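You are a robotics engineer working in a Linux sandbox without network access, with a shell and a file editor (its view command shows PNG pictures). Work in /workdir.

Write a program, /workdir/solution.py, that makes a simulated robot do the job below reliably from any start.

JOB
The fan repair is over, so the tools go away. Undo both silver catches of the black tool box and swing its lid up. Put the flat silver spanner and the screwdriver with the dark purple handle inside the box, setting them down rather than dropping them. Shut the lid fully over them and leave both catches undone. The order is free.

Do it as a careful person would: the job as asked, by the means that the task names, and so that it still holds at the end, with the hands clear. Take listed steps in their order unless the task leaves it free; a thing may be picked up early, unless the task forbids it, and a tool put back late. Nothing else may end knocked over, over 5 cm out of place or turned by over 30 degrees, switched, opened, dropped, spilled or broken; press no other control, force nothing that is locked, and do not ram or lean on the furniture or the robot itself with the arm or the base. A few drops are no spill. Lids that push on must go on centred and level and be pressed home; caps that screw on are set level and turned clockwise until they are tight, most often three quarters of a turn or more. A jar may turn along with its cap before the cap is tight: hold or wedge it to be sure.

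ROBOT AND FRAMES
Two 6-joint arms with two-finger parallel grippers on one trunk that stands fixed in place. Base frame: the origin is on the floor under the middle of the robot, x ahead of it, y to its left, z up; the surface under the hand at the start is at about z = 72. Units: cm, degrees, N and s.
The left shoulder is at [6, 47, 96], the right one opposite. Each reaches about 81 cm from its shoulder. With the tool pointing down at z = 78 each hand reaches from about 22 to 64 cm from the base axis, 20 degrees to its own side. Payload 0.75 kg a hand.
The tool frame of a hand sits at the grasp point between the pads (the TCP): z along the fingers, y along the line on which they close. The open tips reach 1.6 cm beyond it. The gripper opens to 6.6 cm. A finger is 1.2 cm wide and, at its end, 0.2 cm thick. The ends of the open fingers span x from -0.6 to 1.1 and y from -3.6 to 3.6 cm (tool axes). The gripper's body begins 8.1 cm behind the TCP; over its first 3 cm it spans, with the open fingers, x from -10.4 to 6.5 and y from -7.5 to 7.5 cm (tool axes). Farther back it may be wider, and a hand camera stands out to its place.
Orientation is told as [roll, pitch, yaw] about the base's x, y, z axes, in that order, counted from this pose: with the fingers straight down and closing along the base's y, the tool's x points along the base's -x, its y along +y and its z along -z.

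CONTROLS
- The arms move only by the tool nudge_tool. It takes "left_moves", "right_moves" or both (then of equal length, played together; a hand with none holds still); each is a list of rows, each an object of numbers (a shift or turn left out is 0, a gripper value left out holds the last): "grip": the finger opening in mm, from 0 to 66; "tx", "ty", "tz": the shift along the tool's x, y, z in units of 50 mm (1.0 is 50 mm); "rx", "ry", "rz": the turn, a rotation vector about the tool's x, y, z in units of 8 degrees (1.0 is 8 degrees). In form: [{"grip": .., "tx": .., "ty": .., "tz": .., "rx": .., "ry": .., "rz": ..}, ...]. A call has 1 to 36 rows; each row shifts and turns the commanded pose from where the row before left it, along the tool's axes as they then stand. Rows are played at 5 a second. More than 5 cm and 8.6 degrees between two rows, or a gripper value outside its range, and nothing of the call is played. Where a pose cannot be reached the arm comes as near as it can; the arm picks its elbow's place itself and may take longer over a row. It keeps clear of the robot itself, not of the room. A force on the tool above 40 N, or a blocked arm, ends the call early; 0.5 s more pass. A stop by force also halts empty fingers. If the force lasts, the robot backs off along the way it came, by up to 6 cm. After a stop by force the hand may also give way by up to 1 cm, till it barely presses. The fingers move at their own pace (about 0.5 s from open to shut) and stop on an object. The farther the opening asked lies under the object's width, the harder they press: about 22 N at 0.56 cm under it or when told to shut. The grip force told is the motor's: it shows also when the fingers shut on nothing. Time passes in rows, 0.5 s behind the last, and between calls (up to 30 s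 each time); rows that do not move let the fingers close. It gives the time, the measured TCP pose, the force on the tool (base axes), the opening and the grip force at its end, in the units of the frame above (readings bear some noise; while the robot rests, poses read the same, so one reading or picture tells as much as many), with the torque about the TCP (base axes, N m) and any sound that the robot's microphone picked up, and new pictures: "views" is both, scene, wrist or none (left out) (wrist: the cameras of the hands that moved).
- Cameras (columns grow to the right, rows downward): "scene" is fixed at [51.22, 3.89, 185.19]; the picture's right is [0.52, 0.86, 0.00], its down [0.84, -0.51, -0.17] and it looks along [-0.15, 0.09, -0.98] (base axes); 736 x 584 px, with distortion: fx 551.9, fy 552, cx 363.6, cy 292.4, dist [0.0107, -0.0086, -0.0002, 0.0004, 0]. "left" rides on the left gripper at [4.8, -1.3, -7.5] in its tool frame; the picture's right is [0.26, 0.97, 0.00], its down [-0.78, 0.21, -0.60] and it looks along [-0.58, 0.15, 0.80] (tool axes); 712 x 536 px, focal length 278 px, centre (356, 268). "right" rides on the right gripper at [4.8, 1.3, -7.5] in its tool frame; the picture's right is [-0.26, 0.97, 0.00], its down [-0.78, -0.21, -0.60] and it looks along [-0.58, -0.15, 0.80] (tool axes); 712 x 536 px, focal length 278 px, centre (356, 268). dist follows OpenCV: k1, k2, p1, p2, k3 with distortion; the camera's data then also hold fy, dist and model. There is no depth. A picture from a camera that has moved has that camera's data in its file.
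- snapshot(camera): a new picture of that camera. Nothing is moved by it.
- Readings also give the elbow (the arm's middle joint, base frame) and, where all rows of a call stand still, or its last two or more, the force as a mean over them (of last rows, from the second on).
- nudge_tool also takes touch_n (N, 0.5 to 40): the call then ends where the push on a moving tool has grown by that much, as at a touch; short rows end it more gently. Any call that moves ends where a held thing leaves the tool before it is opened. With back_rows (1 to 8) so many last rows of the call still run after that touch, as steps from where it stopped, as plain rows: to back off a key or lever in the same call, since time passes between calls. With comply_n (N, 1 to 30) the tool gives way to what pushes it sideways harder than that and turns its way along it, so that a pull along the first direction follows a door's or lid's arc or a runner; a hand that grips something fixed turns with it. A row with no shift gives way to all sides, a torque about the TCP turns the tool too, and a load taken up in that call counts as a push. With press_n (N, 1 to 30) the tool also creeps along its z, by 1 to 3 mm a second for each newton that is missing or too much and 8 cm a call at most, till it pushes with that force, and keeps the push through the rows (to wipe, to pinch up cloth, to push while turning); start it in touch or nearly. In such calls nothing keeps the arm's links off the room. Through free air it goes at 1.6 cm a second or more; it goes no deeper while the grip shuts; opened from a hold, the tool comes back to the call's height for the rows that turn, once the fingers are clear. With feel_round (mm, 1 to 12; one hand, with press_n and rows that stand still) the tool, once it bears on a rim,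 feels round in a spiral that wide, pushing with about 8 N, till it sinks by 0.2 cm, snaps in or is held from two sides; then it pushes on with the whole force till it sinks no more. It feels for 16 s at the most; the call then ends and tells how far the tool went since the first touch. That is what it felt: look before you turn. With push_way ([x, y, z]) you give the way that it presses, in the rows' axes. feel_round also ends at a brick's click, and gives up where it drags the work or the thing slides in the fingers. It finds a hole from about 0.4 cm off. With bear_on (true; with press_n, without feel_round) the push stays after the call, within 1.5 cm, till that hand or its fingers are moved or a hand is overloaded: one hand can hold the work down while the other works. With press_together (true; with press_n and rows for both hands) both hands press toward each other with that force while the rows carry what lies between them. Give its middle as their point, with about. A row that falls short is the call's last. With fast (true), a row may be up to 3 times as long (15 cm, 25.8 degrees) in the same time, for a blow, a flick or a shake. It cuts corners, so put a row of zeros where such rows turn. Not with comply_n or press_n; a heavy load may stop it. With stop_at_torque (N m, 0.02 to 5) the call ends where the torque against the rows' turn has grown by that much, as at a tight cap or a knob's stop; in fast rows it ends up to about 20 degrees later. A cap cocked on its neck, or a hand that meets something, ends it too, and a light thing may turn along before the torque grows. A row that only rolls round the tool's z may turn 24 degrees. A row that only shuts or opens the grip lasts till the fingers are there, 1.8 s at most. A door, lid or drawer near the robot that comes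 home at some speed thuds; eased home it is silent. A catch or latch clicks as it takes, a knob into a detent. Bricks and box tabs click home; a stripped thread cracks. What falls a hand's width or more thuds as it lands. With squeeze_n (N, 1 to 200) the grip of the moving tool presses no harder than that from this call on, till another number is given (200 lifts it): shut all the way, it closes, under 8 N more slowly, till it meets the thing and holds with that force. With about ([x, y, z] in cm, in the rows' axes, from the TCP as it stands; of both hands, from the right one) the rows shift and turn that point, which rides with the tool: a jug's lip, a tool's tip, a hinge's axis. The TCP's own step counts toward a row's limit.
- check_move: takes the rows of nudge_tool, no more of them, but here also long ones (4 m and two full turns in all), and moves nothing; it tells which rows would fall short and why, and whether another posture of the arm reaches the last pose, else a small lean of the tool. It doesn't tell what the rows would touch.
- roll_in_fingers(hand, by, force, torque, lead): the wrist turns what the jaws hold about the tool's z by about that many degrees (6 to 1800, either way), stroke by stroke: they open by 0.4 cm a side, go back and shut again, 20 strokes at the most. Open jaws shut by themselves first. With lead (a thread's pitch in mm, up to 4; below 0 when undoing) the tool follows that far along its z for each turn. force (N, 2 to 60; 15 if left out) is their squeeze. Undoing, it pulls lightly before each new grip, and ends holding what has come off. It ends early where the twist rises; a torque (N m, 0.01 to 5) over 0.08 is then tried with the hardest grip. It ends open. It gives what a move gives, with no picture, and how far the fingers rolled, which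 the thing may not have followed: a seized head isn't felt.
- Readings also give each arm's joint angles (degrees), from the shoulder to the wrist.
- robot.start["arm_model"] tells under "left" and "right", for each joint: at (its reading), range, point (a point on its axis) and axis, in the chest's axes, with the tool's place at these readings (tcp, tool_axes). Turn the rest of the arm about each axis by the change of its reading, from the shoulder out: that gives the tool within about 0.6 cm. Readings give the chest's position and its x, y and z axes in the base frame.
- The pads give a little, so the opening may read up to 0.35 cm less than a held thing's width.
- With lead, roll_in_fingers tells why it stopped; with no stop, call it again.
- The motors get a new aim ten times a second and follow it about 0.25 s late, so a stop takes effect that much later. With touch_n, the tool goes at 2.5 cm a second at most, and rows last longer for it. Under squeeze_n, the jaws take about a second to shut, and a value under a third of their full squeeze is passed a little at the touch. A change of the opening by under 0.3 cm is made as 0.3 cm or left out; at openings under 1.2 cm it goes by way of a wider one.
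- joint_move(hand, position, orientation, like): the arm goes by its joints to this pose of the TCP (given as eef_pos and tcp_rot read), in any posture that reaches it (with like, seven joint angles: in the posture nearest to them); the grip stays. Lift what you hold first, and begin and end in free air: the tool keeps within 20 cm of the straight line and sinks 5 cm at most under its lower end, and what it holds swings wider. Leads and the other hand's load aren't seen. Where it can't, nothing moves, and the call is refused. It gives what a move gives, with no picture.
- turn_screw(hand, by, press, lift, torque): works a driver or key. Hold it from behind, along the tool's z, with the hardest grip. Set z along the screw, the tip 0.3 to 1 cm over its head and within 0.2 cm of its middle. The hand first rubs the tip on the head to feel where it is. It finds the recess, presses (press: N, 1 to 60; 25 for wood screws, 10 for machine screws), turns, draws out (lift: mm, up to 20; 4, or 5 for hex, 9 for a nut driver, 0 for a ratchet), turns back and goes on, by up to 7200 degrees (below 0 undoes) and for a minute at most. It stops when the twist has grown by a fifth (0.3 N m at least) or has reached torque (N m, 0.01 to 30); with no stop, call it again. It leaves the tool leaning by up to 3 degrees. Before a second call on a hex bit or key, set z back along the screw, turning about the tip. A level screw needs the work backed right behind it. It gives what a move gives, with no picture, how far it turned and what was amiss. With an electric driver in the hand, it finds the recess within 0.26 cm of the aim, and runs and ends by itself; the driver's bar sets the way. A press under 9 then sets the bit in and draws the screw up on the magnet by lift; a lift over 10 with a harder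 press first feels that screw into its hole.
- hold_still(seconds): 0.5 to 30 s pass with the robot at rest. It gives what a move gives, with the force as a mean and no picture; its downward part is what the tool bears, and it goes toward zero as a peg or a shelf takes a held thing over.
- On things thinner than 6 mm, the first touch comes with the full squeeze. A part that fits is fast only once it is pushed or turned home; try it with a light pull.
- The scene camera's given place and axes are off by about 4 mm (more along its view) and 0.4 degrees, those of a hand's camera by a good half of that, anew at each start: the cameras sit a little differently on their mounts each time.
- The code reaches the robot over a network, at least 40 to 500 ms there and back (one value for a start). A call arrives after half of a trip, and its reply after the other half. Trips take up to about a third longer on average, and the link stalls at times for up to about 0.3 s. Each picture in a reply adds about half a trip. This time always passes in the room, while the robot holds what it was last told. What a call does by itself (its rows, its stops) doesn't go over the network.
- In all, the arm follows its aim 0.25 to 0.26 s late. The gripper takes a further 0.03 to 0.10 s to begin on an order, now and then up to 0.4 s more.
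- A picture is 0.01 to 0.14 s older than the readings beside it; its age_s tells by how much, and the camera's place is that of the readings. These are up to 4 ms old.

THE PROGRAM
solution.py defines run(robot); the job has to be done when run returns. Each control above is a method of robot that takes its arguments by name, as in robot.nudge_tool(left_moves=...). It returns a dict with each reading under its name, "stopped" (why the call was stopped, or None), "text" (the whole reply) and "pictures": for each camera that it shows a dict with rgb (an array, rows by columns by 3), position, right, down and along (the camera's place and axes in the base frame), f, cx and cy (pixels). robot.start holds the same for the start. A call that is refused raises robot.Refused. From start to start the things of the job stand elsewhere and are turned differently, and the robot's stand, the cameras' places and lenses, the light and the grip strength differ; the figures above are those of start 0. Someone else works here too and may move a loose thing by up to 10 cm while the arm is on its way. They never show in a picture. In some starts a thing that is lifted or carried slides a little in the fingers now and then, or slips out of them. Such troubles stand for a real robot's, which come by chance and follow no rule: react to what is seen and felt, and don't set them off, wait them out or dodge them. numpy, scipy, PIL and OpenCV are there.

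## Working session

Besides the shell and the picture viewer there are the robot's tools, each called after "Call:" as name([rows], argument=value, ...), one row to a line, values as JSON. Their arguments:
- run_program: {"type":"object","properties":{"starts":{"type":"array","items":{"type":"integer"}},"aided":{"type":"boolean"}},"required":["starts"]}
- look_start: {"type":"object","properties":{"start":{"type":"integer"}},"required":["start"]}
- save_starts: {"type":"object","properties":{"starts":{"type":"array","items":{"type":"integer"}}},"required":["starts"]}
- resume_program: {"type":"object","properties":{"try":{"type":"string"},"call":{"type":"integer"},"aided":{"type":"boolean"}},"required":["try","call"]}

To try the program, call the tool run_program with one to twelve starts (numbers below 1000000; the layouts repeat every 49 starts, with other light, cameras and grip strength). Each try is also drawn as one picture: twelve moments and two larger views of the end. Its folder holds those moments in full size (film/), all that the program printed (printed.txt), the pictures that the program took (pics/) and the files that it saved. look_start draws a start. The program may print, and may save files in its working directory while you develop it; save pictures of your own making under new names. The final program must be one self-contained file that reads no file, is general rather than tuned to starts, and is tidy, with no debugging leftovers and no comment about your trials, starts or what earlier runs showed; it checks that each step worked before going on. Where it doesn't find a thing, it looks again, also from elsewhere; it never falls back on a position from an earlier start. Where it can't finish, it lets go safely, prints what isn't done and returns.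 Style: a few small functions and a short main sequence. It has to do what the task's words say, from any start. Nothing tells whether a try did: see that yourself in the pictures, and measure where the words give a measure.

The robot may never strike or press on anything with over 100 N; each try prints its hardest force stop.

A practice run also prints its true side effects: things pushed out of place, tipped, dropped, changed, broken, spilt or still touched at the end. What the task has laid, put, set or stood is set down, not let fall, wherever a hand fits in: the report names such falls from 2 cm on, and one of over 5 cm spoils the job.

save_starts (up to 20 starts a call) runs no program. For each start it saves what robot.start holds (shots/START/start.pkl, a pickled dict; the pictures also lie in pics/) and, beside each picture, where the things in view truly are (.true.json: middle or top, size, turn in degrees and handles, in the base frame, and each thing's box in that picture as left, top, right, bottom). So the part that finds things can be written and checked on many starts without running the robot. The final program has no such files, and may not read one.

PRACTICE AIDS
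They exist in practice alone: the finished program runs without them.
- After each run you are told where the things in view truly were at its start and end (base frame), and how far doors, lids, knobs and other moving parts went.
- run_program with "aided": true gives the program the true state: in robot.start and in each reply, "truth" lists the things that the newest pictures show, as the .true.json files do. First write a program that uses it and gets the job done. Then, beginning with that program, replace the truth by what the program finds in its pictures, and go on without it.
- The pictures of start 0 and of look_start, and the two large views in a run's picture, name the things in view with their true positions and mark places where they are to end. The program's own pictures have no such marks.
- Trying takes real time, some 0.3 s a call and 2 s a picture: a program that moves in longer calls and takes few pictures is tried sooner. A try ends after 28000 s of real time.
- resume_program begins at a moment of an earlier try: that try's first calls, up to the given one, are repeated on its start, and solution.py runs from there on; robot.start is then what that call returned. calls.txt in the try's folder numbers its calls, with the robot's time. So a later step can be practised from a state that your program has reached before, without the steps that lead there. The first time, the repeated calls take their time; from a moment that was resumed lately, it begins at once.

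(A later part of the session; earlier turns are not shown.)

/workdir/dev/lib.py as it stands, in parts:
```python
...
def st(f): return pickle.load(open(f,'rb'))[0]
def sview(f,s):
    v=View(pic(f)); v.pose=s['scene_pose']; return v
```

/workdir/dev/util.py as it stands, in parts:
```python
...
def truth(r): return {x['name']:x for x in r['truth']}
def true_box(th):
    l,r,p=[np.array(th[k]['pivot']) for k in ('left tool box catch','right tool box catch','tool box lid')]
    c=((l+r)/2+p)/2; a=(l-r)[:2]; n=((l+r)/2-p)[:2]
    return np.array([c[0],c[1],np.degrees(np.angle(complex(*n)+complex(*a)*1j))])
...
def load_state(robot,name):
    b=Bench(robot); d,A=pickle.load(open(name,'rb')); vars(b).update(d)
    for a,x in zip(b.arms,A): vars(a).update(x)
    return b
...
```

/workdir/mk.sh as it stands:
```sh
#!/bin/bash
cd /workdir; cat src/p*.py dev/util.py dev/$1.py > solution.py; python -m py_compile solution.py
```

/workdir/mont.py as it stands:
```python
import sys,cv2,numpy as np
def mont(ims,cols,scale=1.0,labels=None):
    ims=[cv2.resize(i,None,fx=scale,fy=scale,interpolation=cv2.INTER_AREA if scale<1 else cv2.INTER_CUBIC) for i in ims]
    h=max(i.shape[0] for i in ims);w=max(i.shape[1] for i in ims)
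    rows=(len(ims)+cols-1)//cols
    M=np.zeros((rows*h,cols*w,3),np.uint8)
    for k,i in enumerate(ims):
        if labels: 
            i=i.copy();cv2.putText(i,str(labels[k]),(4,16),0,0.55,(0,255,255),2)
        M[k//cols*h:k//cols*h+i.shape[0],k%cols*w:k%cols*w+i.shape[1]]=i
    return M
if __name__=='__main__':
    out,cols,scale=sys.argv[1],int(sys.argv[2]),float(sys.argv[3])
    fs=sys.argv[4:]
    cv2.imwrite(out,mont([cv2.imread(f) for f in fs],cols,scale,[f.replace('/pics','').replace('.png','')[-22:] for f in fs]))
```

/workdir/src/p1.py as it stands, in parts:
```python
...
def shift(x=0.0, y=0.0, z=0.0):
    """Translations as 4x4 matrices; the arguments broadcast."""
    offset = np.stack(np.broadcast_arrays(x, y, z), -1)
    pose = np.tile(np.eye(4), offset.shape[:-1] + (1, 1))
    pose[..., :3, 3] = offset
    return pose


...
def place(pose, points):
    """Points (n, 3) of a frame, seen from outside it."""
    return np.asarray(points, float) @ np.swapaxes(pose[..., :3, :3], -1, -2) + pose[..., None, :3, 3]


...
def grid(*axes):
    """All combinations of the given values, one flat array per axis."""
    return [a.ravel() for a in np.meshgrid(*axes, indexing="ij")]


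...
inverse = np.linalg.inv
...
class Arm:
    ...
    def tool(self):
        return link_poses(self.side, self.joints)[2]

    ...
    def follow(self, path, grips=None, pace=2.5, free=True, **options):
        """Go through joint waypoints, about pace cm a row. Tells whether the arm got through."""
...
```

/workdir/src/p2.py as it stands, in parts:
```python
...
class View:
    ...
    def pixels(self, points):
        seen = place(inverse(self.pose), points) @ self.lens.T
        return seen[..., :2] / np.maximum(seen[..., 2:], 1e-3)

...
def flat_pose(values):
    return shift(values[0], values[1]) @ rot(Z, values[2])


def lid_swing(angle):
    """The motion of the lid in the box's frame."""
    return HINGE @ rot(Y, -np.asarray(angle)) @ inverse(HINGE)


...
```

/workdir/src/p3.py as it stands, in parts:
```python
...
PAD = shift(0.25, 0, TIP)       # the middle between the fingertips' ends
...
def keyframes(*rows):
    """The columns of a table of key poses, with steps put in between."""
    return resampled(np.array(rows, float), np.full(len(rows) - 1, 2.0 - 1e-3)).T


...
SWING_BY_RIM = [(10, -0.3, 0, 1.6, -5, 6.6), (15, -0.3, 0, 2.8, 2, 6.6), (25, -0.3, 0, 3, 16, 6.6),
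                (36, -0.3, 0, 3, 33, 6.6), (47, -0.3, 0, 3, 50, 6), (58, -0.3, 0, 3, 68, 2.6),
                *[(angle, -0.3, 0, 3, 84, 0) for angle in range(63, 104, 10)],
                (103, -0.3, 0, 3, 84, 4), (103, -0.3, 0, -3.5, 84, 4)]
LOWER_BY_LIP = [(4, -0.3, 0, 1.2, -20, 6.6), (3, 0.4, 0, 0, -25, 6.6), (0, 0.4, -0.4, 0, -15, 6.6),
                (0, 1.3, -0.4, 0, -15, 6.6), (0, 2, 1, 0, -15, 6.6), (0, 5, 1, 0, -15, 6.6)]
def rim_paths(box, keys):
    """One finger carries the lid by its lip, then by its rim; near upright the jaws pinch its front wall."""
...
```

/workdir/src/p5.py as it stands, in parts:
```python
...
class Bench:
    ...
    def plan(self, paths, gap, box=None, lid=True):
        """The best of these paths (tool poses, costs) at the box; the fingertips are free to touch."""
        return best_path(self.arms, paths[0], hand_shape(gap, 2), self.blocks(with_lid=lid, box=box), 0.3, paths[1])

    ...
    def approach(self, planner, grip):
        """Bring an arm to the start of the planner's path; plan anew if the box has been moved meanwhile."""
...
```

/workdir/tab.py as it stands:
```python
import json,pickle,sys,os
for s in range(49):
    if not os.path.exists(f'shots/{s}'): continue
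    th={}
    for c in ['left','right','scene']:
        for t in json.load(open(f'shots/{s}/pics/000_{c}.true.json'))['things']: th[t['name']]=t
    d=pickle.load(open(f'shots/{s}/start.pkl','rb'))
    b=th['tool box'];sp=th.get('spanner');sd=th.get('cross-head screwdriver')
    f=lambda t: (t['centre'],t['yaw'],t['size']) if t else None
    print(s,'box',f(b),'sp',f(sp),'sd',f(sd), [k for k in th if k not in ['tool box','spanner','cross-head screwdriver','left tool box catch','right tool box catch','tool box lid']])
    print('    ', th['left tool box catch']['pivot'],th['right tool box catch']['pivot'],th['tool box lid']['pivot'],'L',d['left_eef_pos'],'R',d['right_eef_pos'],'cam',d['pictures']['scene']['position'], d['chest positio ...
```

```bash
cd /workdir && cat dev/lib.py && python tab.py && ls runs runs/017_start0 runs/017_start0/pics | head -120 && cat runs/017_start0/printed.txt
```

```text
import sys,time,json,glob,os
sys.path.insert(0,'/workdir')
exec(''.join(open(f).read() for f in sorted(glob.glob('/workdir/src/p*.py')))+open('/workdir/dev/util.py').read())
from mont import mont
def load(run):
    b,log=pickle.load(open(run+'/log.pkl','rb'))
    class R: start={'left_joint angles':[0]*7,'right_joint angles':[0]*7}
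    arms={h:Arm(R,h) for h in('left','right')}; V=[]
    for l in log:
        a=arms.get(l['h'])
        if l.get('close'): continue
        if a: a.reply={a.hand+'_joint angles':np.insert(l['q'],2,0)}
        V.append(View(l['pic'],a))
    return b,list(arms.values()),V
def shot(n):
    s=pickle.load(open(f'/workdir/shots/{n}/start.pkl','rb')); th={t['name']:t for t in json.load(open(f'/workdir/shots/{n}/pics/000_scene.true.json'))['things']}
    return s,th
def dots(v,P,col,im=None,r=12):
    im=(255*(v.rgb[...,::-1]/255)**.7).astype(np.uint8) if im is None else im
    for p in P:
        if abs(p).max()<2000: cv2.circle(im,tuple(np.round(p*16).astype(int).tolist()),r,col,-1,cv2.LINE_AA,4)
    return im
def tri(P,i,a,j,b):
    a=turned(P[i],a); b=turned(P[j],b); d=P[j,:3,3]-P[i,:3,3]
    n=np.cross(a,b); t=(np.cross(d,b)*n).sum(1)/(n*n).sum(1); return P[i,:3,3]+a*t[:,None],np.linalg.norm(n,axis=1)
def pic(f):
    d=json.load(open(f[:-4]+'.json')); d['rgb']=cv2.imread(f)[...,::-1].copy(); return d
def st(f): return pickle.load(open(f,'rb'))[0]
def sview(f,s):
    v=View(pic(f)); v.pose=s['scene_pose']; return v
0 box ([45.9, -10.0, 78.1], -90.0, [40.0, 21.0, 12.3]) sp ([35.7, 32.0, 72.4], -126.0, [17.4, 3.0, 0.9]) sd ([27.9, -8.3, 73.5], -88.0, [19.2, 2.6, 3.0]) []
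     [35.2, 1.2, 82.3] [35.2, -21.2, 82.3] [56.6, -10.0, 84.4] L [30.06, 46.96, 115.83] R [25.33, -14.15, 115.68] cam [ 51.22   3.89 185.19] [0.01, 0.02, 95.99]
1 box ([45.9, -6.2, 78.1], -96.0, [40.0, 21.0, 12.3]) sp ([33.3, 44.8, 72.4], 156.0, [17.4, 3.0, 0.9]) sd ([31.8, 26.3, 73.5], 113.0, [19.2, 2.6, 3.0]) []
     [36.4, 6.0, 82.3] [34.1, -16.2, 82.3] [56.5, -7.3, 84.4] L [25.91, 13.21, 115.68] R [26.62, -11.5, 115.71] cam [ 49.46  25.36 184.3 ] [0.0, -0.0, 96.01]
2 box ([45.9, -5.0, 78.1], -90.0, [40.0, 21.0, 12.3]) sp ([29.5, 29.8, 72.4], 149.0, [17.4, 3.0, 0.9]) sd ([31.7, 2.9, 73.5], -89.0, [19.2, 2.6, 3.0]) []
     [35.2, 6.2, 82.3] [35.2, -16.2, 82.3] [56.6, -5.0, 84.4] L [26.38, 12.08, 115.69] R [30.8, -17.53, 115.74] cam [ 15.51  -3.3  178.41] [0.0, 0.0, 95.99]
3 box ([45.6, -7.4, 78.1], -92.0, [40.0, 21.0, 12.3]) sp ([30.4, 31.4, 72.4], -147.0, [17.4, 3.0, 0.9]) sd ([25.9, 4.2, 73.5], 72.0, [19.2, 2.6, 3.0]) []
     [35.2, 4.1, 82.3] [34.6, -18.3, 82.3] [56.3, -7.7, 84.4] L [26.87, 10.98, 115.64] R [25.61, -13.62, 115.72] cam [ -3.01   9.   178.67] [-0.01, -0.01, 96.0]
4 box ([50.9, -5.0, 78.1], -90.0, [40.0, 21.0, 12.3]) sp ([39.8, 20.7, 72.4], -7.0, [17.4, 3.0, 0.9]) sd ([33.6, -0.7, 73.5], -71.0, [19.2, 2.6, 3.0]) []
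     [40.2, 6.2, 82.3] [40.2, -16.2, 82.3] [61.6, -5.0, 84.4] L [27.74, 8.51, 115.66] R [25.64, -13.49, 115.71] cam [4.4360e+01 1.5000e-01 1.7696e+02] [0.0, -0.01, 96.02]
5 box ([50.5, -9.1, 78.1], -86.0, [40.0, 21.0, 12.3]) sp ([38.6, 30.8, 72.4], -32.0, [17.4, 3.0, 0.9]) sd ([30.0, 9.3, 73.5], -103.0, [19.2, 2.6, 3.0]) []
     [39.1, 1.3, 82.3] [40.6, -21.0, 82.3] [61.2, -8.4, 84.4] L [30.08, 47.05, 115.77] R [26.28, -12.24, 115.75] cam [ 22.37  21.34 222.32] [0.0, -0.01, 96.0]
6 box ([46.7, -7.8, 78.1], 94.0, [40.0, 21.0, 12.3]) sp ([28.7, 28.6, 72.4], 39.0, [17.4, 3.0, 0.9]) sd ([25.4, 2.3, 73.5], -85.0, [19.2, 2.6, 3.0]) []
     [58.2, -18.2, 82.3] [56.5, 4.2, 82.3] [36.0, -8.6, 84.4] L [26.4, 12.14, 115.76] R [30.61, -17.74, 115.79] cam [ 40.57   7.47 182.52] [0.0, 0.01, 96.02]
7 box ([45.6, -16.8, 78.1], -87.0, [40.0, 21.0, 12.3]) sp ([33.5, 31.8, 72.4], 29.0, [17.4, 3.0, 0.9]) sd ([28.0, 11.4, 73.5], -163.0, [19.2, 2.6, 3.0]) []
     [34.4, -6.1, 82.3] [35.4, -28.5, 82.3] [56.3, -16.3, 84.4] L [30.0, 47.04, 115.79] R [29.04, -20.35, 115.77] cam [ 14.68  22.58 186.09] [-0.01, 0.0, 96.0]
8 box ([52.1, -2.8, 78.1], -81.0, [40.0, 21.0, 12.3]) sp ([36.1, 35.6, 72.4], 152.0, [17.4, 3.0, 0.9]) sd ([31.1, 17.3, 73.5], 100.0, [19.2, 2.6, 3.0]) []
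     [39.8, 6.5, 82.3] [43.3, -15.6, 82.3] [62.7, -1.1, 84.4] L [27.52, 9.2, 115.65] R [27.8, -8.44, 115.66] cam [ 55.41 -16.23 179.33] [-0.0, 0.01, 96.0]
9 box ([50.9, -5.0, 78.1], -90.0, [40.0, 21.0, 12.3]) sp ([37.3, 29.7, 72.4], 128.0, [17.4, 3.0, 0.9]) sd ([32.0, 1.0, 73.5], -120.0, [19.2, 2.6, 3.0]) []
     [40.2, 6.2, 82.3] [40.2, -16.2, 82.3] [61.6, -5.0, 84.4] L [27.62, 9.02, 115.62] R [30.9, -17.43, 115.76] cam [  4.78  -8.43 174.83] [0.02, 0.01, 95.99]
10 box ([51.2, -13.4, 78.1], -93.0, [40.0, 21.0, 12.3]) sp ([32.4, 26.3, 72.4], -5.0, [17.4, 3.0, 0.9]) sd ([30.8, -8.3, 73.5], -118.0, [19.2, 2.6, 3.0]) []
     [41.1, -1.7, 82.3] [39.9, -24.0, 82.3] [61.9, -13.9, 84.4] L [30.02, 47.03, 115.8] R [30.32, -18.37, 115.75] cam [ 61.36  20.78 184.84] [0.02, 0.01, 96.01]
11 box ([50.9, -5.0, 78.1], -90.0, [40.0, 21.0, 12.3]) sp ([24.9, 20.3, 72.4], -91.0, [17.4, 3.0, 0.9]) sd ([30.0, -2.7, 73.5], -138.0, [19.2, 2.6, 3.0]) []
     [40.2, 6.2, 82.3] [40.2, -16.2, 82.3] [61.6, -5.0, 84.4] L [27.19, 10.26, 115.73] R [30.18, -18.54, 115.76] cam [ 50.84 -13.28 176.07] [-0.01, -0.0, 96.01]
12 box ([45.6, -5.2, 78.1], 96.0, [40.0, 21.0, 12.3]) sp ([25.7, 26.4, 72.4], -95.0, [17.4, 3.0, 0.9]) sd ([27.4, 3.9, 73.5], 107.0, [19.2, 2.6, 3.0]) []
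     [57.4, -15.3, 82.3] [55.1, 7.0, 82.3] [35.0, -6.3, 84.4] L [27.69, 8.8, 115.63] R [25.0, -65.99, 114.79] cam [ 42.63 -20.07 195.37] [-0.02, -0.0, 96.0]
13 box ([50.9, -5.0, 78.1], -90.0, [40.0, 21.0, 12.3]) sp ([37.6, 35.2, 72.4], -24.0, [17.4, 3.0, 0.9]) sd ([32.1, 12.5, 73.5], -114.0, [19.2, 2.6, 3.0]) []
     [40.2, 6.2, 82.3] [40.2, -16.2, 82.3] [61.6, -5.0, 84.4] L [25.99, 12.89, 115.71] R [26.88, -10.87, 115.67] cam [ 41.98 -14.73 179.71] [0.0, 0.01, 95.97]
14 box ([47.4, -4.6, 78.1], -91.0, [40.0, 21.0, 12.3]) sp ([32.4, 37.3, 72.4], -89.0, [17.4, 3.0, 0.9]) sd ([32.8, -0.7, 73.5], -94.0, [19.2, 2.6, 3.0]) []
     [37.0, 6.9, 82.3] [36.4, -15.5, 82.3] [58.1, -4.9, 84.4] L [27.68, 8.92, 115.64] R [25.8, -13.21, 115.72] cam [ 47.94  38.06 178.87] [0.0, 0.01, 96.0]
15 box ([48.1, -10.3, 78.1], -91.0, [40.0, 21.0, 12.3]) sp ([30.7, 24.9, 72.4], 130.0, [17.4, 3.0, 0.9]) sd ([28.1, -15.6, 73.5], -119.0, [19.2, 2.6, 3.0]) []
     [37.5, 1.0, 82.3] [37.3, -21.4, 82.3] [58.8, -10.4, 84.4] L [30.04, 46.97, 115.81] R [25.5, -13.77, 115.75] cam [ 46.32   9.48 186.85] [-0.0, -0.01, 96.01]
16 box ([47.5, -2.0, 78.1], 101.0, [40.0, 21.0, 12.3]) sp ([28.7, 36.6, 72.4], -128.0, [17.4, 3.0, 0.9]) sd ([28.1, 12.4, 73.5], 84.0, [19.2, 2.6, 3.0]) []
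     [60.1, -11.0, 82.3] [55.9, 11.0, 82.3] [37.0, -4.0, 84.4] L [26.68, 11.46, 115.74] R [26.22, -12.37, 115.7] cam [ 37.28  40.17 179.91] [-0.01, -0.01, 96.0]
17 box ([55.9, -5.0, 78.1], -90.0, [40.0, 21.0, 12.3]) sp ([38.2, 25.3, 72.4], -43.0, [17.4, 3.0, 0.9]) sd ([39.0, -6.5, 73.5], -113.0, [19.2, 2.6, 3.0]) []
     [45.2, 6.2, 82.3] [45.2, -16.2, 82.3] [66.6, -5.0, 84.4] L [27.16, 10.37, 115.63] R [26.51, -11.56, 115.67] cam [ 57.56  11.18 177.45] [0.02, -0.01, 95.99]
18 box ([50.9, -5.0, 78.1], -90.0, [40.0, 21.0, 12.3]) sp ([31.6, 30.7, 72.4], 151.0, [17.4, 3.0, 0.9]) sd ([30.1, 5.5, 73.5], 37.0, [19.2, 2.6, 3.0]) []
     [40.2, 6.2, 82.3] [40.2, -16.2, 82.3] [61.6, -5.0, 84.4] L [27.22, 10.06, 115.62] R [27.28, -9.97, 115.7] cam [ 50.38 -16.7  215.42] [0.0, -0.01, 96.01]
19 box ([50.9, 0.0, 78.1], -90.0, [40.0, 21.0, 12.3]) sp ([42.2, 35.3, 72.4], 97.0, [17.4, 3.0, 0.9]) sd ([33.8, 6.3, 73.5], -71.0, [19.2, 2.6, 3.0]) []
     [40.2, 11.2, 82.3] [40.2, -11.2, 82.3] [61.6, 0.0, 84.4] L [26.03, 12.89, 115.67] R [28.04, -7.41, 115.52] cam [ 42.51  -7.65 180.39] [0.01, 0.0, 95.99]
20 box ([42.6, -26.5, 78.1], 36.0, [40.0, 21.0, 12.3]) sp ([63.1, 18.9, 72.4], -83.0, [17.4, 3.0, 0.9]) sd ([30.4, -5.6, 73.5], -146.0, [19.2, 2.6, 3.0]) []
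     [39.7, -41.7, 82.3] [57.9, -28.6, 82.3] [36.3, -17.8, 84.4] L [30.04, 47.0, 115.77] R [34.87, -46.63, 115.83] cam [ 59.88 -19.13 188.  ] [-0.0, 0.01, 96.0]
21 box ([55.9, 0.0, 78.1], -90.0, [40.0, 21.0, 12.3]) sp ([38.6, 36.3, 72.4], -8.0, [17.4, 3.0, 0.9]) sd ([29.3, 17.4, 73.5], -92.0, [19.2, 2.6, 3.0]) []
     [45.2, 11.2, 82.3] [45.2, -11.2, 82.3] [66.6, 0.0, 84.4] L [30.41, 18.23, 115.74] R [27.8, -8.44, 115.67] cam [ 62.82  -4.54 214.85] [0.02, -0.0, 96.01]
22 box ([51.3, -6.1, 78.1], -90.0, [40.0, 21.0, 12.3]) sp ([43.1, 27.4, 72.4], -132.0, [17.4, 3.0, 0.9]) sd ([28.6, -3.5, 73.5], 117.0, [19.2, 2.6, 3.0]) []
     [40.5, 5.0, 82.3] [40.7, -17.4, 82.3] [62.0, -6.0, 84.4] L [30.05, 47.01, 115.79] R [29.69, -19.39, 115.72] cam [  1.05  18.8  180.69] [0.0, -0.02, 96.01]
23 box ([53.8, -11.7, 78.1], -84.0, [40.0, 21.0, 12.3]) sp ([48.3, 21.0, 72.4], 146.0, [17.4, 3.0, 0.9]) sd ([30.5, -16.3, 73.5], -104.0, [19.2, 2.6, 3.0]) []
     [41.9, -1.8, 82.3] [44.4, -24.1, 82.3] [64.4, -10.5, 84.4] L [30.03, 47.04, 115.8] R [29.84, -19.12, 115.74] cam [  9.32   9.98 186.55] [0.01, -0.01, 96.0]
24 box ([44.7, -4.5, 78.1], 90.0, [40.0, 21.0, 12.3]) sp ([36.5, 30.4, 72.4], -79.0, [17.4, 3.0, 0.9]) sd ([21.6, -7.4, 73.5], -93.0, [19.2, 2.6, 3.0]) []
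     [55.4, -15.7, 82.3] [55.4, 6.7, 82.3] [34.0, -4.5, 84.4] L [27.73, 8.75, 115.72] R [30.5, -18.06, 115.73] cam [ 46.27  15.41 180.62] [0.01, 0.01, 96.0]
25 box ([56.1, -7.6, 78.1], -91.0, [40.0, 21.0, 12.3]) sp ([41.8, 22.0, 72.4], 94.0, [17.4, 3.0, 0.9]) sd ([31.5, 7.5, 73.5], 108.0, [19.2, 2.6, 3.0]) []
     [45.6, 3.8, 82.3] [45.2, -18.6, 82.3] [66.8, -7.8, 84.4] L [27.02, 10.73, 115.64] R [30.45, -18.13, 115.76] cam [ 51.63 -11.03 180.55] [-0.0, 0.0, 96.0]
26 box ([48.6, -19.1, 78.1], 86.0, [40.0, 21.0, 12.3]) sp ([41.3, 23.0, 72.4], -147.0, [17.4, 3.0, 0.9]) sd ([26.7, -14.8, 73.5], 67.0, [19.2, 2.6, 3.0]) []
     [58.5, -31.0, 82.3] [60.1, -8.7, 82.3] [37.9, -18.4, 84.4] L [30.04, 47.02, 115.78] R [27.25, -22.65, 115.8] cam [ 53.91  15.67 189.36] [-0.0, -0.0, 95.99]
27 box ([47.1, -9.5, 78.1], -93.0, [40.0, 21.0, 12.3]) sp ([36.4, 22.5, 72.4], 0.0, [17.4, 3.0, 0.9]) sd ([25.4, -2.1, 73.5], -97.0, [19.2, 2.6, 3.0]) []
     [37.0, 2.3, 82.3] [35.8, -20.1, 82.3] [57.8, -10.1, 84.4] L [30.03, 47.05, 115.74] R [31.0, -17.3, 115.75] cam [  4.77  21.26 220.81] [0.0, -0.0, 95.99]
28 box ([50.9, 0.0, 78.1], -90.0, [40.0, 21.0, 12.3]) sp ([38.3, 32.8, 72.4], -18.0, [17.4, 3.0, 0.9]) sd ([28.6, 16.5, 73.5], -42.0, [19.2, 2.6, 3.0]) []
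     [40.2, 11.2, 82.3] [40.2, -11.2, 82.3] [61.6, 0.0, 84.4] L [29.65, 19.51, 115.75] R [27.96, -7.89, 115.67] cam [ 42.49 -24.33 212.82] [0.0, -0.01, 95.99]
29 box ([46.9, 4.3, 78.1], 81.0, [40.0, 21.0, 12.3]) sp ([43.5, 42.4, 72.4], 103.0, [17.4, 3.0, 0.9]) sd ([25.0, 17.6, 73.5], 86.0, [19.2, 2.6, 3.0]) []
     [55.7, -8.4, 82.3] [59.2, 13.7, 82.3] [36.3, 5.9, 84.4] L [30.05, 18.84, 115.82] R [30.1, -46.98, 115.82] cam [ 72.12  -0.29 185.76] [-0.01, 0.01, 96.01]
30 box ([55.9, 0.0, 78.1], -90.0, [40.0, 21.0, 12.3]) sp ([46.7, 40.9, 72.4], 104.0, [17.4, 3.0, 0.9]) sd ([36.0, 6.3, 73.5], 72.0, [19.2, 2.6, 3.0]) []
     [45.2, 11.2, 82.3] [45.2, -11.2, 82.3] [66.6, 0.0, 84.4] L [26.57, 11.76, 115.65] R [27.36, -9.55, 115.67] cam [ 38.25  -3.39 219.6 ] [0.0, -0.02, 96.0]
31 box ([48.0, -1.9, 78.1], -101.0, [40.0, 21.0, 12.3]) sp ([33.2, 43.0, 72.4], -170.0, [17.4, 3.0, 0.9]) sd ([27.3, 25.0, 73.5], 74.0, [19.2, 2.6, 3.0]) []
     [39.7, 11.2, 82.3] [35.3, -10.8, 82.3] [58.5, -4.0, 84.4] L [30.59, 17.98, 115.69] R [27.73, -8.63, 115.68] cam [ -1.41  22.98 180.21] [-0.01, 0.0, 95.99]
32 box ([48.8, 1.8, 78.1], -78.0, [40.0, 21.0, 12.3]) sp ([35.0, 55.1, 72.4], -113.0, [17.4, 3.0, 0.9]) sd ([26.5, 27.9, 73.5], 68.0, [19.2, 2.6, 3.0]) []
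     [36.0, 10.5, 82.3] [40.7, -11.4, 82.3] [59.3, 4.0, 84.4] L [29.05, 20.24, 115.7] R [30.02, -47.03, 115.83] cam [  6.13  -3.43 195.47] [0.0, -0.02, 95.99]
33 box ([51.9, -11.3, 78.1], -83.0, [40.0, 21.0, 12.3]) sp ([50.8, 26.7, 72.4], -98.0, [17.4, 3.0, 0.9]) sd ([35.0, -3.9, 73.5], -90.0, [19.2, 2.6, 3.0]) []
     [40.0, -1.4, 82.3] [42.6, -23.7, 82.3] [62.5, -10.1, 84.4] L [30.01, 46.97, 115.82] R [30.67, -17.84, 115.77] cam [ 55.73  15.8  186.95] [-0.01, -0.02, 95.98]
34 box ([45.9, -2.0, 78.1], -93.0, [40.0, 21.0, 12.3]) sp ([28.0, 30.0, 72.4], 134.0, [17.4, 3.0, 0.9]) sd ([30.0, 11.1, 73.5], -90.0, [19.2, 2.6, 3.0]) []
     [35.9, 9.8, 82.3] [34.6, -12.6, 82.3] [56.6, -2.6, 84.4] L [30.04, 18.86, 115.68] R [27.27, -9.9, 115.65] cam [ 29.55 -15.76 177.76] [0.0, -0.01, 95.99]
35 box ([51.9, -14.4, 78.1], -91.0, [40.0, 21.0, 12.3]) sp ([33.4, 27.1, 72.4], 45.0, [17.4, 3.0, 0.9]) sd ([36.9, -8.1, 73.5], -89.0, [19.2, 2.6, 3.0]) []
     [41.3, -3.1, 82.3] [41.1, -25.5, 82.3] [62.6, -14.5, 84.4] L [30.04, 46.95, 115.81] R [31.04, -28.07, 115.8] cam [ 44.36 -11.91 186.85] [0.0, -0.01, 95.99]
36 box ([55.9, 0.0, 78.1], -90.0, [40.0, 21.0, 12.3]) sp ([33.5, 25.2, 72.4], 89.0, [17.4, 3.0, 0.9]) sd ([34.1, 3.9, 73.5], 75.0, [19.2, 2.6, 3.0]) []
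     [45.2, 11.2, 82.3] [45.2, -11.2, 82.3] [66.6, 0.0, 84.4] L [26.93, 10.92, 115.67] R [26.92, -10.87, 115.66] cam [ 40.67  30.97 177.42] [-0.01, -0.0, 96.01]
37 box ([50.9, -5.0, 78.1], -90.0, [40.0, 21.0, 12.3]) sp ([28.4, 38.1, 72.4], -92.0, [17.4, 3.0, 0.9]) sd ([32.3, -2.4, 73.5], -73.0, [19.2, 2.6, 3.0]) []
     [40.2, 6.2, 82.3] [40.2, -16.2, 82.3] [61.6, -5.0, 84.4] L [27.16, 10.31, 115.63] R [30.82, -17.59, 115.72] cam [ 40.12   9.62 186.12] [-0.0, -0.03, 96.0]
38 box ([46.5, -1.0, 78.1], -92.0, [40.0, 21.0, 12.3]) sp ([42.0, 26.6, 72.4], -2.0, [17.4, 3.0, 0.9]) sd ([27.1, -2.8, 73.5], -108.0, [19.2, 2.6, 3.0]) []
     [36.1, 10.5, 82.3] [35.5, -11.9, 82.3] [57.2, -1.3, 84.4] L [25.4, 14.1, 118.29] R [27.68, -8.75, 115.66] cam [ 30.82  11.69 178.09] [0.0, -0.01, 96.0]
39 box ([55.9, 0.0, 78.1], -90.0, [40.0, 21.0, 12.3]) sp ([37.2, 40.0, 72.4], 92.0, [17.4, 3.0, 0.9]) sd ([36.2, 12.4, 73.5], 102.0, [19.2, 2.6, 3.0]) []
     [45.2, 11.2, 82.3] [45.2, -11.2, 82.3] [66.6, 0.0, 84.4] L [25.68, 13.6, 115.73] R [27.32, -9.9, 115.62] cam [ 65.96  -5.99 178.28] [0.01, -0.01, 96.01]
runs:
002_start1
004_start0
005_start4
006_start4
007_start4
008_start4
009_start4
010_start13
010_start4
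011_start0
011_start13
011_start21
011_start4
012_start26
012_start4
013_start20
013_start21
013_start26
013_start7
014_start4
015_start4
016_start4
017_start0
017_start21
017_start26
017_start6

runs/017_start0:
calls.txt
film
film.png
pics
printed.txt
s1.pkl
s2.pkl
s3.pkl
solution.py

runs/017_start0/pics:
000_left.json
000_left.png
000_right.json
000_right.png
000_scene.json
000_scene.png
004_scene.json
004_scene.png
005_left.json
005_left.png
007_left.json
007_left.png
008_left.json
008_left.png
010_left.json
010_left.png
011_left.json
011_left.png
013_left.json
013_left.png
014_left.json
014_left.png
016_left.json
016_left.png
018_left.json
018_left.png
019_left.json
019_left.png
023_right.json
023_right.png
024_right.json
024_right.png
026_right.json
026_right.png
027_right.json
027_right.png
029_right.json
029_right.png
030_right.json
030_right.png
034_right.json
034_right.png
035_right.json
035_right.png
037_right.json
037_right.png
038_right.json
038_right.png
042_scene.json
042_scene.png
043_scene.json
043_scene.png
046_scene.json
046_scene.png
055_scene.json
055_scene.png
057_scene.json
057_scene.png
063_scene.json
063_scene.png
065_scene.json
065_scene.png
072_scene.json
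072_scene.png
073_scene.json
073_scene.png
075_scene.json
075_scene.png
082_scene.json
082_scene.png
survey [ 46.83  -9.52 180.43] [ 45.9 -10.  180. ]
saved s1 t 109.3
  undo_catch l 132.3 n 32 err [-0.08 -0.19  0.24] gap 0.0 l 99.9 r 0.0 lid -0.0 box [45.9, -10.0, 78.1] -90.0 t0 heard: click 
  undo_catch l 133.9 n 2 err [-0.07 -0.12  0.19] gap 0.0 l 99.9 r 0.0 lid -0.0 box [45.9, -10.0, 78.1] -90.0 t0  
look [ 46.79  -9.54 180.28] 0 [0.86, 0.36]
  undo_catch r 155.5 n 32 err [0.05 0.12 0.1 ] gap 0.0 l 99.9 r 99.9 lid -0.0 box [45.9, -10.0, 78.1] -90.0 t0 heard: click 
  undo_catch r 156.8 n 1 err [0.05 0.14 0.17] gap 0.0 l 99.9 r 99.9 lid -0.0 box [45.9, -10.0, 78.1] -90.0 t0  
look [ 46.81  -9.54 180.35] 0 [0.85, 0.34]
saved s2 t 161.6
  swing_by_rim r 176.4 n 32 err [-0.13 -0.08 -0.39] gap 6.61 l 100.0 r 100.0 lid 19.8 box [46.2, -10.0, 78.1] -90.0 t0  
  swing_by_rim r 183.9 n 32 err [-0.04 -0.13 -0.47] gap 0.95 l 100.0 r 100.0 lid 83.6 box [45.7, -10.1, 78.1] -90.0 t0  
  swing_by_rim r 190.5 n 27 err [-0.11 -0.21  0.11] gap 3.99 l 100.0 r 100.0 lid 105.0 box [45.7, -10.1, 78.1] -90.0 t0  
look [ 46.86  -9.76 180.52] 105 [0.64, 0.99]
saved s3 t 196.9
  swing_by_rim r 213.7 n 32 err [-0.19  0.1  -0.37] gap 1.1 l 100.0 r 100.0 lid 76.7 box [46.0, -10.1, 78.1] -90.0 t0  
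  swing_by_rim r 221.3 n 32 err [ 0.29 -0.7  -0.68] gap 6.46 l 100.0 r 100.0 lid 11.5 box [42.5, -10.2, 78.1] -89.0 t0  
  swing_by_rim r 226.4 n 20 err [ 0.26 -0.55 -0.43] gap 6.61 l 100.0 r 100.0 lid 2.9 box [39.8, -10.0, 78.1] -88.0 t0  
  travel r 232.6 n 23 err [-0.22  0.04  0.19] gap 6.57 l 100.0 r 100.0 lid -0.0 box [40.1, -11.1, 78.1] -85.0 t0 heard: thud 
look [ 41.16 -10.66 185.67] 0 [0.91, 0.37]
```

View /workdir/runs/017_start0/film.png

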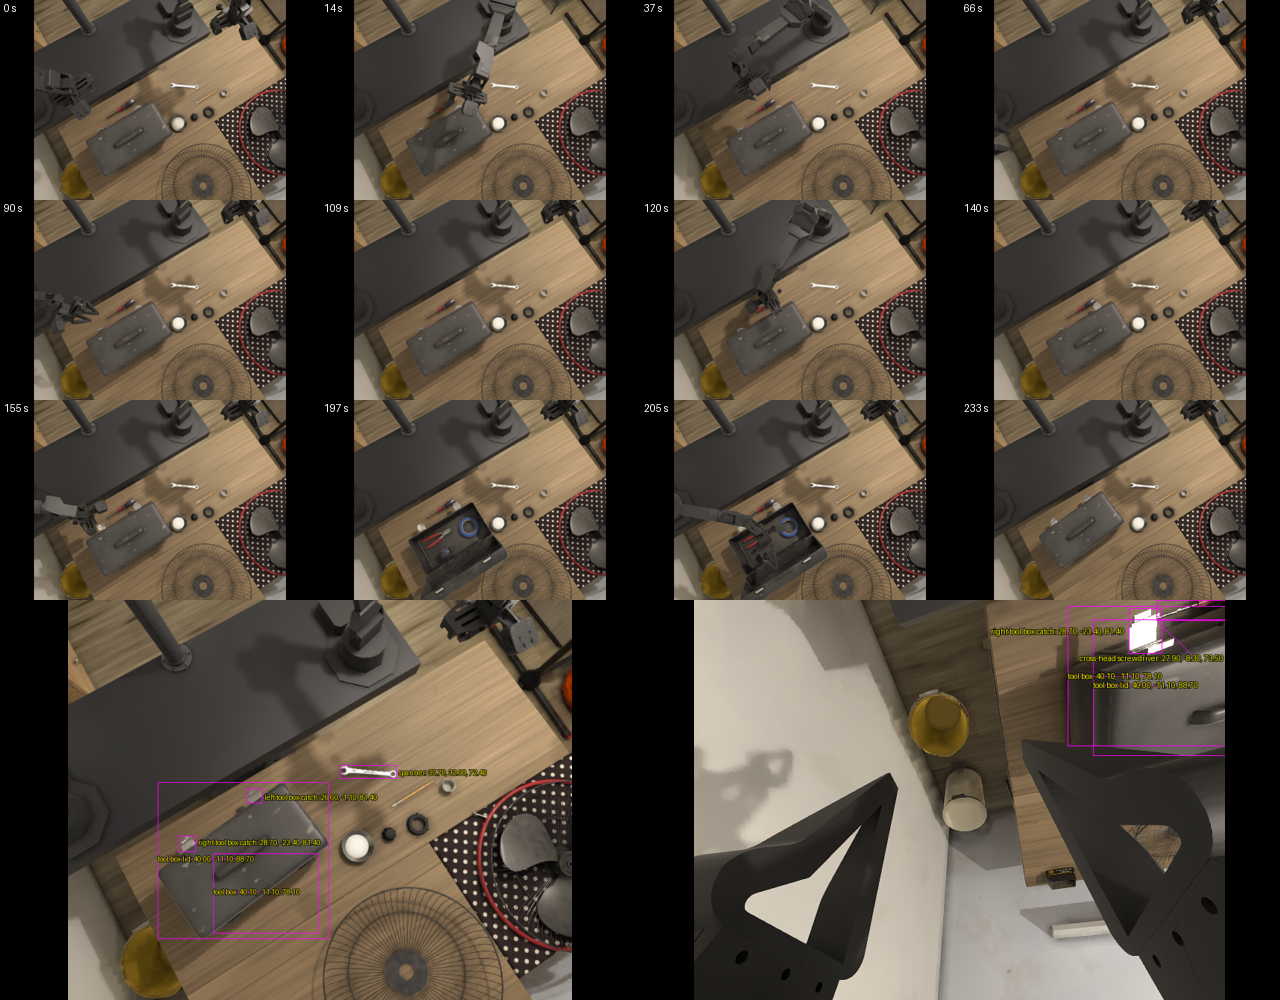

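```bash
cd /workdir && cat mont.py dev/t13.py; ls runs/017_start{6,21}/pics | grep scene.png; cat runs/017_start6/printed.txt runs/017_start21/printed.txt; tail -25 runs/017_start0/calls.txt | cut -c1-150
```

```text
import sys,cv2,numpy as np
def mont(ims,cols,scale=1.0,labels=None):
    ims=[cv2.resize(i,None,fx=scale,fy=scale,interpolation=cv2.INTER_AREA if scale<1 else cv2.INTER_CUBIC) for i in ims]
    h=max(i.shape[0] for i in ims);w=max(i.shape[1] for i in ims)
    rows=(len(ims)+cols-1)//cols
    M=np.zeros((rows*h,cols*w,3),np.uint8)
    for k,i in enumerate(ims):
        if labels: 
            i=i.copy();cv2.putText(i,str(labels[k]),(4,16),0,0.55,(0,255,255),2)
        M[k//cols*h:k//cols*h+i.shape[0],k%cols*w:k%cols*w+i.shape[1]]=i
    return M
if __name__=='__main__':
    out,cols,scale=sys.argv[1],int(sys.argv[2]),float(sys.argv[3])
    fs=sys.argv[4:]
    cv2.imwrite(out,mont([cv2.imread(f) for f in fs],cols,scale,[f.replace('/pics','').replace('.png','')[-22:] for f in fs]))
exec(open('/workdir/dev/lib.py').read())
ims=[];L=[int(a) for a in sys.argv[1:]]
for n in L:
    s,th=shot(n); v=View(s['pictures']['scene'])
    x,y=np.meshgrid(np.arange(85,10,-.2),np.arange(65,-55,-.2),indexing='ij')
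    px=v.pixels(np.stack([x,y,0*x+72],-1)).astype(np.float32)
    im=cv2.remap((255*(v.rgb[...,::-1]/255)**.7).astype(np.uint8),px[...,0],px[...,1],cv2.INTER_LINEAR)
    b=th['tool box']; B=flat_pose((*b['centre'][:2],b['yaw']-90)); c=place(B,[(9.7,19.2,0),(-9.7,19.2,0),(-9.7,-19.2,0),(9.7,-19.2,0)])
    cv2.polylines(im,[np.c_[(65-c[:,1])*5,(85-c[:,0])*5].astype(np.int32)],True,(0,255,255))
    ims.append(im)
cv2.imwrite('v/a.png',mont(ims,3,1,L))
000_scene.png
004_scene.png
042_scene.png
043_scene.png
046_scene.png
057_scene.png
059_scene.png
067_scene.png
069_scene.png
077_scene.png
078_scene.png
080_scene.png
090_scene.png
000_scene.png
004_scene.png
043_scene.png
044_scene.png
047_scene.png
055_scene.png
057_scene.png
069_scene.png
071_scene.png
077_scene.png
079_scene.png
089_scene.png
091_scene.png
099_scene.png
101_scene.png
121_scene.png
122_scene.png
125_scene.png
138_scene.png
survey [46.81 -7.74  4.46] [46.67 -7.8   4.31]
saved s1 t 120.1
  slide_box r 139.5 n 32 err [-0.05 -0.15 -0.16] gap 6.61 l 0.0 r 0.0 lid -0.0 box [45.9, -7.7, 78.1] 82.0 t0  
  slide_box r 143.8 n 16 err [ 0.07 -0.05 -0.03] gap 6.61 l 0.0 r 0.0 lid -0.0 box [45.9, -7.7, 78.1] 82.0 t0  
look [46.03 -7.66 -7.98] 0 [0.95, 0.34]
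  undo_catch r 171.9 n 32 err [ 0.05 -0.17 -0.05] gap 0.0 l 99.9 r 0.0 lid -0.0 box [45.9, -7.7, 78.1] 82.0 t0 heard: click 
  undo_catch r 173.4 n 2 err [ 0.06 -0.15  0.16] gap 0.0 l 99.9 r 0.0 lid -0.0 box [45.9, -7.7, 78.1] 82.0 t0  
look [46.02 -7.66 -8.07] 0 [0.94, 0.33]
  slide_box r 194.5 n 32 err [ 0.17 -0.09  0.08] gap 6.61 l 99.9 r 0.0 lid -0.0 box [46.3, -7.8, 78.1] 101.0 t0  
  slide_box r 201.2 n 28 err [ 0.08 -0.13  0.16] gap 6.55 l 100.0 r 0.0 lid -0.0 box [46.4, -7.7, 78.1] 116.0 t0  
look [46.3  -7.74 26.14] 0 [0.89, 0.4]
  undo_catch l 229.8 n 31 err [ 0.23 -0.13  0.03] gap 0.0 l 100.0 r 99.9 lid -0.0 box [46.4, -7.7, 78.1] 116.0 t0 heard: click 
look [46.31 -7.74 26.26] 0 [0.88, 0.41]
  slide_box r 253.8 n 32 err [ 0.01  0.04 -0.13] gap 6.61 l 100.0 r 100.0 lid -0.0 box [46.7, -7.6, 78.1] 100.0 t0  
  slide_box r 258.2 n 17 err [ 0.24 -0.06  0.15] gap 6.55 l 100.0 r 100.0 lid -0.0 box [46.7, -7.6, 78.1] 100.0 t0  
look [46.69 -7.52  9.58] 0 [0.93, 0.38]
saved s2 t 263.9
  swing_by_handle l 285.3 n 1 err [0.11 0.04 0.11] gap 2.21 l 100.0 r 100.0 lid -0.0 box [46.7, -7.6, 78.1] 100.0 t0  
  swing_by_handle l 292.8 n 32 err [ 0.84  0.43 -0.23] gap 2.18 l 100.0 r 100.0 lid 46.3 box [46.3, -7.3, 78.1] 100.0 t0  
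  swing_by_handle l 299.1 n 25 err [0.26 0.03 0.43] gap 2.21 l 100.0 r 100.0 lid 97.1 box [46.2, -7.5, 78.2] 100.0 t0  
  swing_by_handle l 300.3 n 1 err [-0.26 -0.23 -0.16] gap 5.49 l 100.0 r 100.0 lid 100.8 box [46.2, -7.5, 78.1] 100.0 t0  
look [46.18 -7.47  9.88] 105 [0.74, 0.85]
saved s3 t 322.1
  swing_by_handle l 346.7 n 1 err [0.36 0.32 0.03] gap 2.21 l 100.0 r 100.0 lid 100.3 box [46.2, -7.5, 78.1] 100.0 t0  
  swing_by_handle l 354.2 n 32 err [ 0.62  0.54 -0.4 ] gap 2.21 l 100.0 r 100.0 lid 40.4 box [46.1, -7.3, 78.1] 100.0 t0  
  swing_by_handle l 360.1 n 24 err [ 0.07  0.59 -0.19] gap 2.21 l 100.0 r 100.0 lid -0.0 box [46.2, -7.2, 78.1] 100.0 t0 heard: thud 
  swing_by_handle l 361.3 n 1 err [ 0.57  0.4  -0.06] gap 5.52 l 100.0 r 100.0 lid -0.0 box [46.2, -7.2, 78.1] 100.0 t0  
look [46.24 -7.18  9.46] 0 [0.93, 0.38]
survey [ 56.06  -0.21 179.61] [ 55.9   0.  180. ]
saved s1 t 114.6
  undo_catch r 139.0 n 32 err [-0.12 -0.03 -0.38] gap 0.0 l 0.0 r 100.0 lid -0.0 box [55.9, 0.0, 78.1] -90.0 t0 heard: click 
  undo_catch r 140.2 n 1 err [-0.11 -0.03 -0.33] gap 0.0 l 0.0 r 100.0 lid -0.0 box [55.9, 0.0, 78.1] -90.0 t0  
look [ 56.1   -0.21 179.78] 0 [0.84, 0.38]
  undo_catch l 163.8 n 32 err [-0.13  0.08 -0.09] gap 0.0 l 99.9 r 100.0 lid -0.0 box [55.9, 0.0, 78.1] -90.0 t0 heard: click 
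  undo_catch l 165.1 n 1 err [-0.25  0.08 -0.15] gap 0.0 l 99.9 r 100.0 lid -0.0 box [55.9, 0.0, 78.1] -90.0 t0  
look [ 56.09  -0.21 179.76] 0 [0.82, 0.38]
saved s2 t 170.5
  swing_by_rim r 185.7 n 32 err [-0.17  0.01 -0.39] gap 6.42 l 100.0 r 100.0 lid 17.4 box [56.5, 0.1, 78.1] -91.0 t0  
  swing_by_rim r 193.1 n 32 err [-0.23  0.34 -0.31] gap 0.48 l 100.0 r 100.0 lid 57.9 box [56.0, -1.2, 78.1] -91.0 t0  
  swing_by_rim r 200.5 n 32 err [-0.31  0.32 -0.3 ] gap 0.48 l 100.0 r 100.0 lid 92.3 box [56.2, -1.2, 78.1] -91.0 t0  
  swing_by_rim r 205.4 n 19 err [-0.13  0.04 -0.14] gap 3.99 l 100.0 r 100.0 lid 105.0 box [56.2, -1.2, 78.1] -91.0 t0  
look [ 56.52  -1.55 179.  ] 105 [0.8, 0.98]
saved s3 t 211.6
  swing_by_rim r 228.6 n 32 err [-0.01 -0.16 -0.3 ] gap 0.39 l 100.0 r 100.0 lid 91.3 box [56.4, -1.2, 78.1] -90.0 t0  
  swing_by_rim r 236.5 n 32 err [ 0.51 -0.82 -0.66] gap 6.12 l 100.0 r 100.0 lid 42.6 box [55.6, -0.7, 78.1] -93.0 t0  
  swing_by_rim r 244.2 n 32 err [ 0.8  -0.85  0.52] gap 6.6 l 100.0 r 100.0 lid 7.4 box [51.7, 0.0, 78.1] -97.0 t0  
  swing_by_rim r 246.1 n 10 err [ 4.94 -0.88 -0.53] gap 6.39 l 100.0 r 100.0 lid 4.5 box [51.6, 0.0, 78.1] -97.0 t0  NOT OK stopped in row 5 (right hand): the held thing left the tool; the commanded pose is now the measured one
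  travel r 254.2 n 32 err [-0.02 -0.27 -0.04] gap 6.42 l 100.0 r 100.0 lid -0.0 box [51.5, -0.1, 78.1] -97.0 t0 heard: thud 
look [ 51.77  -0.29 172.99] 0 [0.84, 0.35]
36 140.2 s nudge_tool
37 140.5 s snapshot
38 145.8 s nudge_tool
39 146.0 s snapshot
40 147.9 s nudge_tool
41 155.5 s nudge_tool
42 156.8 s nudge_tool
43 161.6 s nudge_tool
44 161.8 s snapshot
45 168.5 s nudge_tool
46 168.7 s snapshot
47 176.4 s nudge_tool
48 183.9 s nudge_tool
49 190.5 s nudge_tool
50 196.9 s nudge_tool
51 197.2 s snapshot
52 197.7 s snapshot
53 204.3 s nudge_tool
54 204.5 s snapshot
55 206.1 s nudge_tool
56 213.7 s nudge_tool
57 221.3 s nudge_tool
58 226.4 s nudge_tool
59 232.6 s nudge_tool
60 232.9 s snapshot
```

```bash
cd /workdir && ls runs/016_start4/*.pkl; cat > dev/t18.py <<'E'
exec(open('/workdir/dev/lib.py').read())
ims=[]
for run,f in (('017_start0','072'),('017_start6','121'),('017_start21','077'),):
    s=st(f'runs/{run}/s3.pkl'); v=sview(f'runs/{run}/pics/{f}_scene.png',s)
    y,x=np.meshgrid(np.arange(-26,26,.08),np.arange(-24,16,.08))
    px=v.pixels(place(flat_pose(s['box']),np.stack([x,y,0*x+73],-1))).astype(np.float32)
    im=cv2.remap((255*(v.rgb[...,::-1]/255)**.6).astype(np.uint8),px[...,0],px[...,1],cv2.INTER_CUBIC)
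    cv2.rectangle(im,(int(7/.08),int(14.5/.08)),(int(45/.08),int(33.5/.08)),(0,255,255))
    ims.append(im)
cv2.imwrite('v/a.png',mont(ims,2,1))
E
python dev/t18.py; ls runs/017_start6/pics | tail -8;  ls runs/017_start21/pics | grep scene.png
```

```text
runs/016_start4/s105.pkl
121_scene.json
121_scene.png
122_scene.json
122_scene.png
125_scene.json
125_scene.png
138_scene.json
138_scene.png
000_scene.png
004_scene.png
042_scene.png
043_scene.png
046_scene.png
057_scene.png
059_scene.png
067_scene.png
069_scene.png
077_scene.png
078_scene.png
080_scene.png
090_scene.png
```

View /workdir/v/a.png

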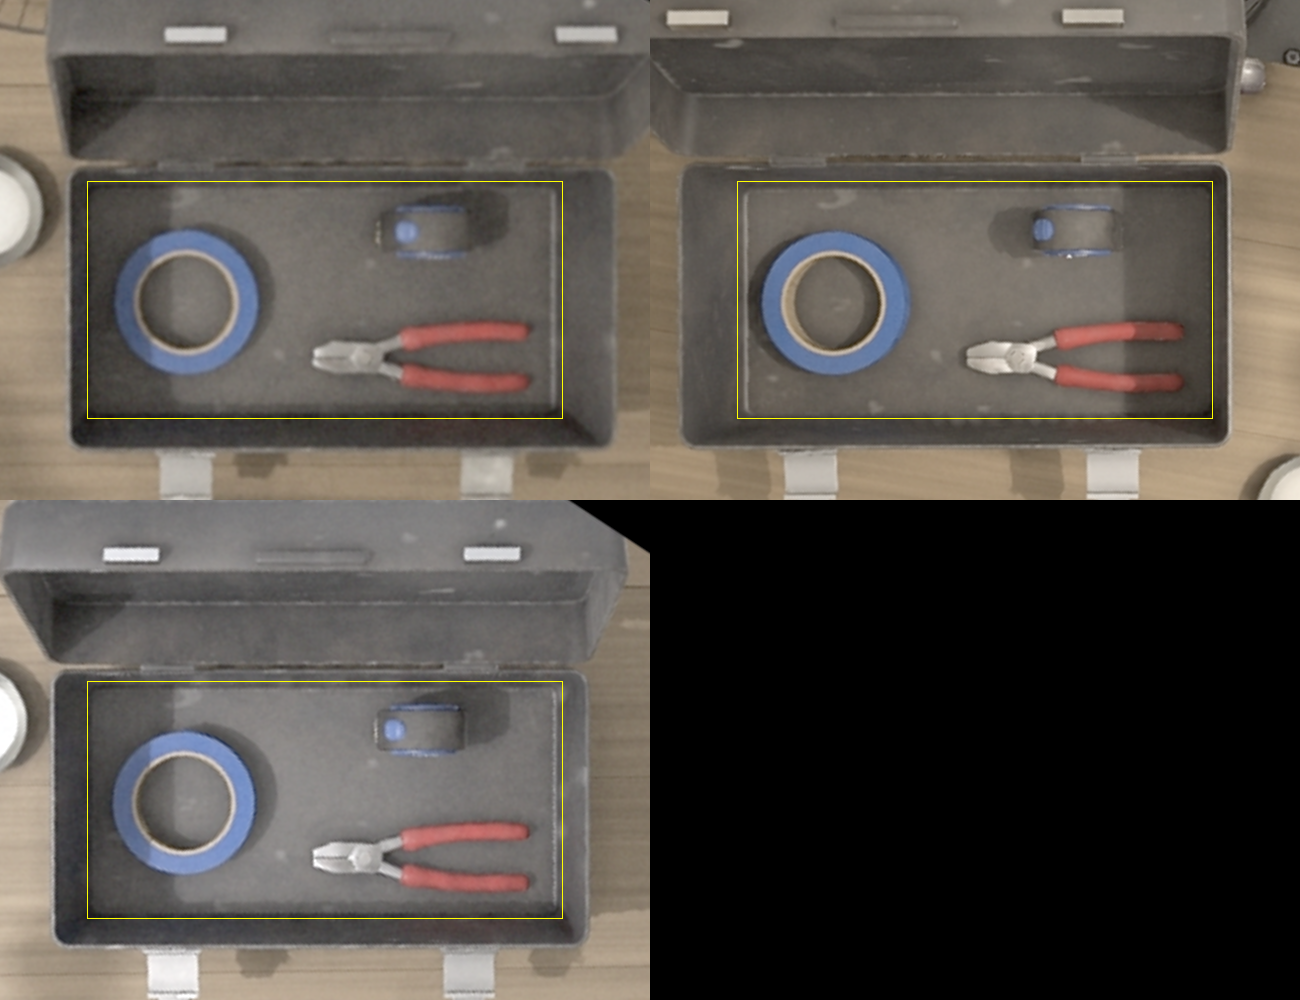

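```bash
cd /workdir && cat > dev/e15.py <<'E'
def run(robot):
    b=load_state(robot,'/workdir/runs/017_start0/s3.pkl')
    keys=keyframes(*(SWING_BY_RIM[::-1]+LOWER_BY_LIP))
    c,arm,i,path=b.plan(rim_paths(flat_pose(b.box),keys),6.6,lid=False)
    print('choice',[g[i] for g in grid(np.arange(-45, 46, 15), np.arange(-45, 46, 15), [-15, -7, 0, 7, 15], [0, 180])],arm.hand)
    arm,path=b.approach(lambda:(c,arm,i,path),keys[5,0])
    off=b.box-true_box(truth(arm.reply))
    for k in range(2,len(path),2):
        arm.follow(path[k-1:k+1],keys[5,k-1:k+1],pace=0.8,free=False,**({'views':'wrist'} if k>12 else {}))
        th=truth(arm.reply); B=true_box(th); L=flat_pose(B+off)@lid_swing(th['tool box lid']['now'])@shift(10.5,0,84.4)
        T=inverse(L)@arm.tool@PAD
        print(keys[:,k],'lid',th['tool box lid']['now'],'box',B,'tips',place(T,[(0,arm.gap/2,0),(0,-arm.gap/2,0)]).ravel(),'gap',arm.gap,'F',np.array(arm.reply[arm.hand+'_force']),arm.heard)
E
./mk.sh e15
```

```text
(no output)
```

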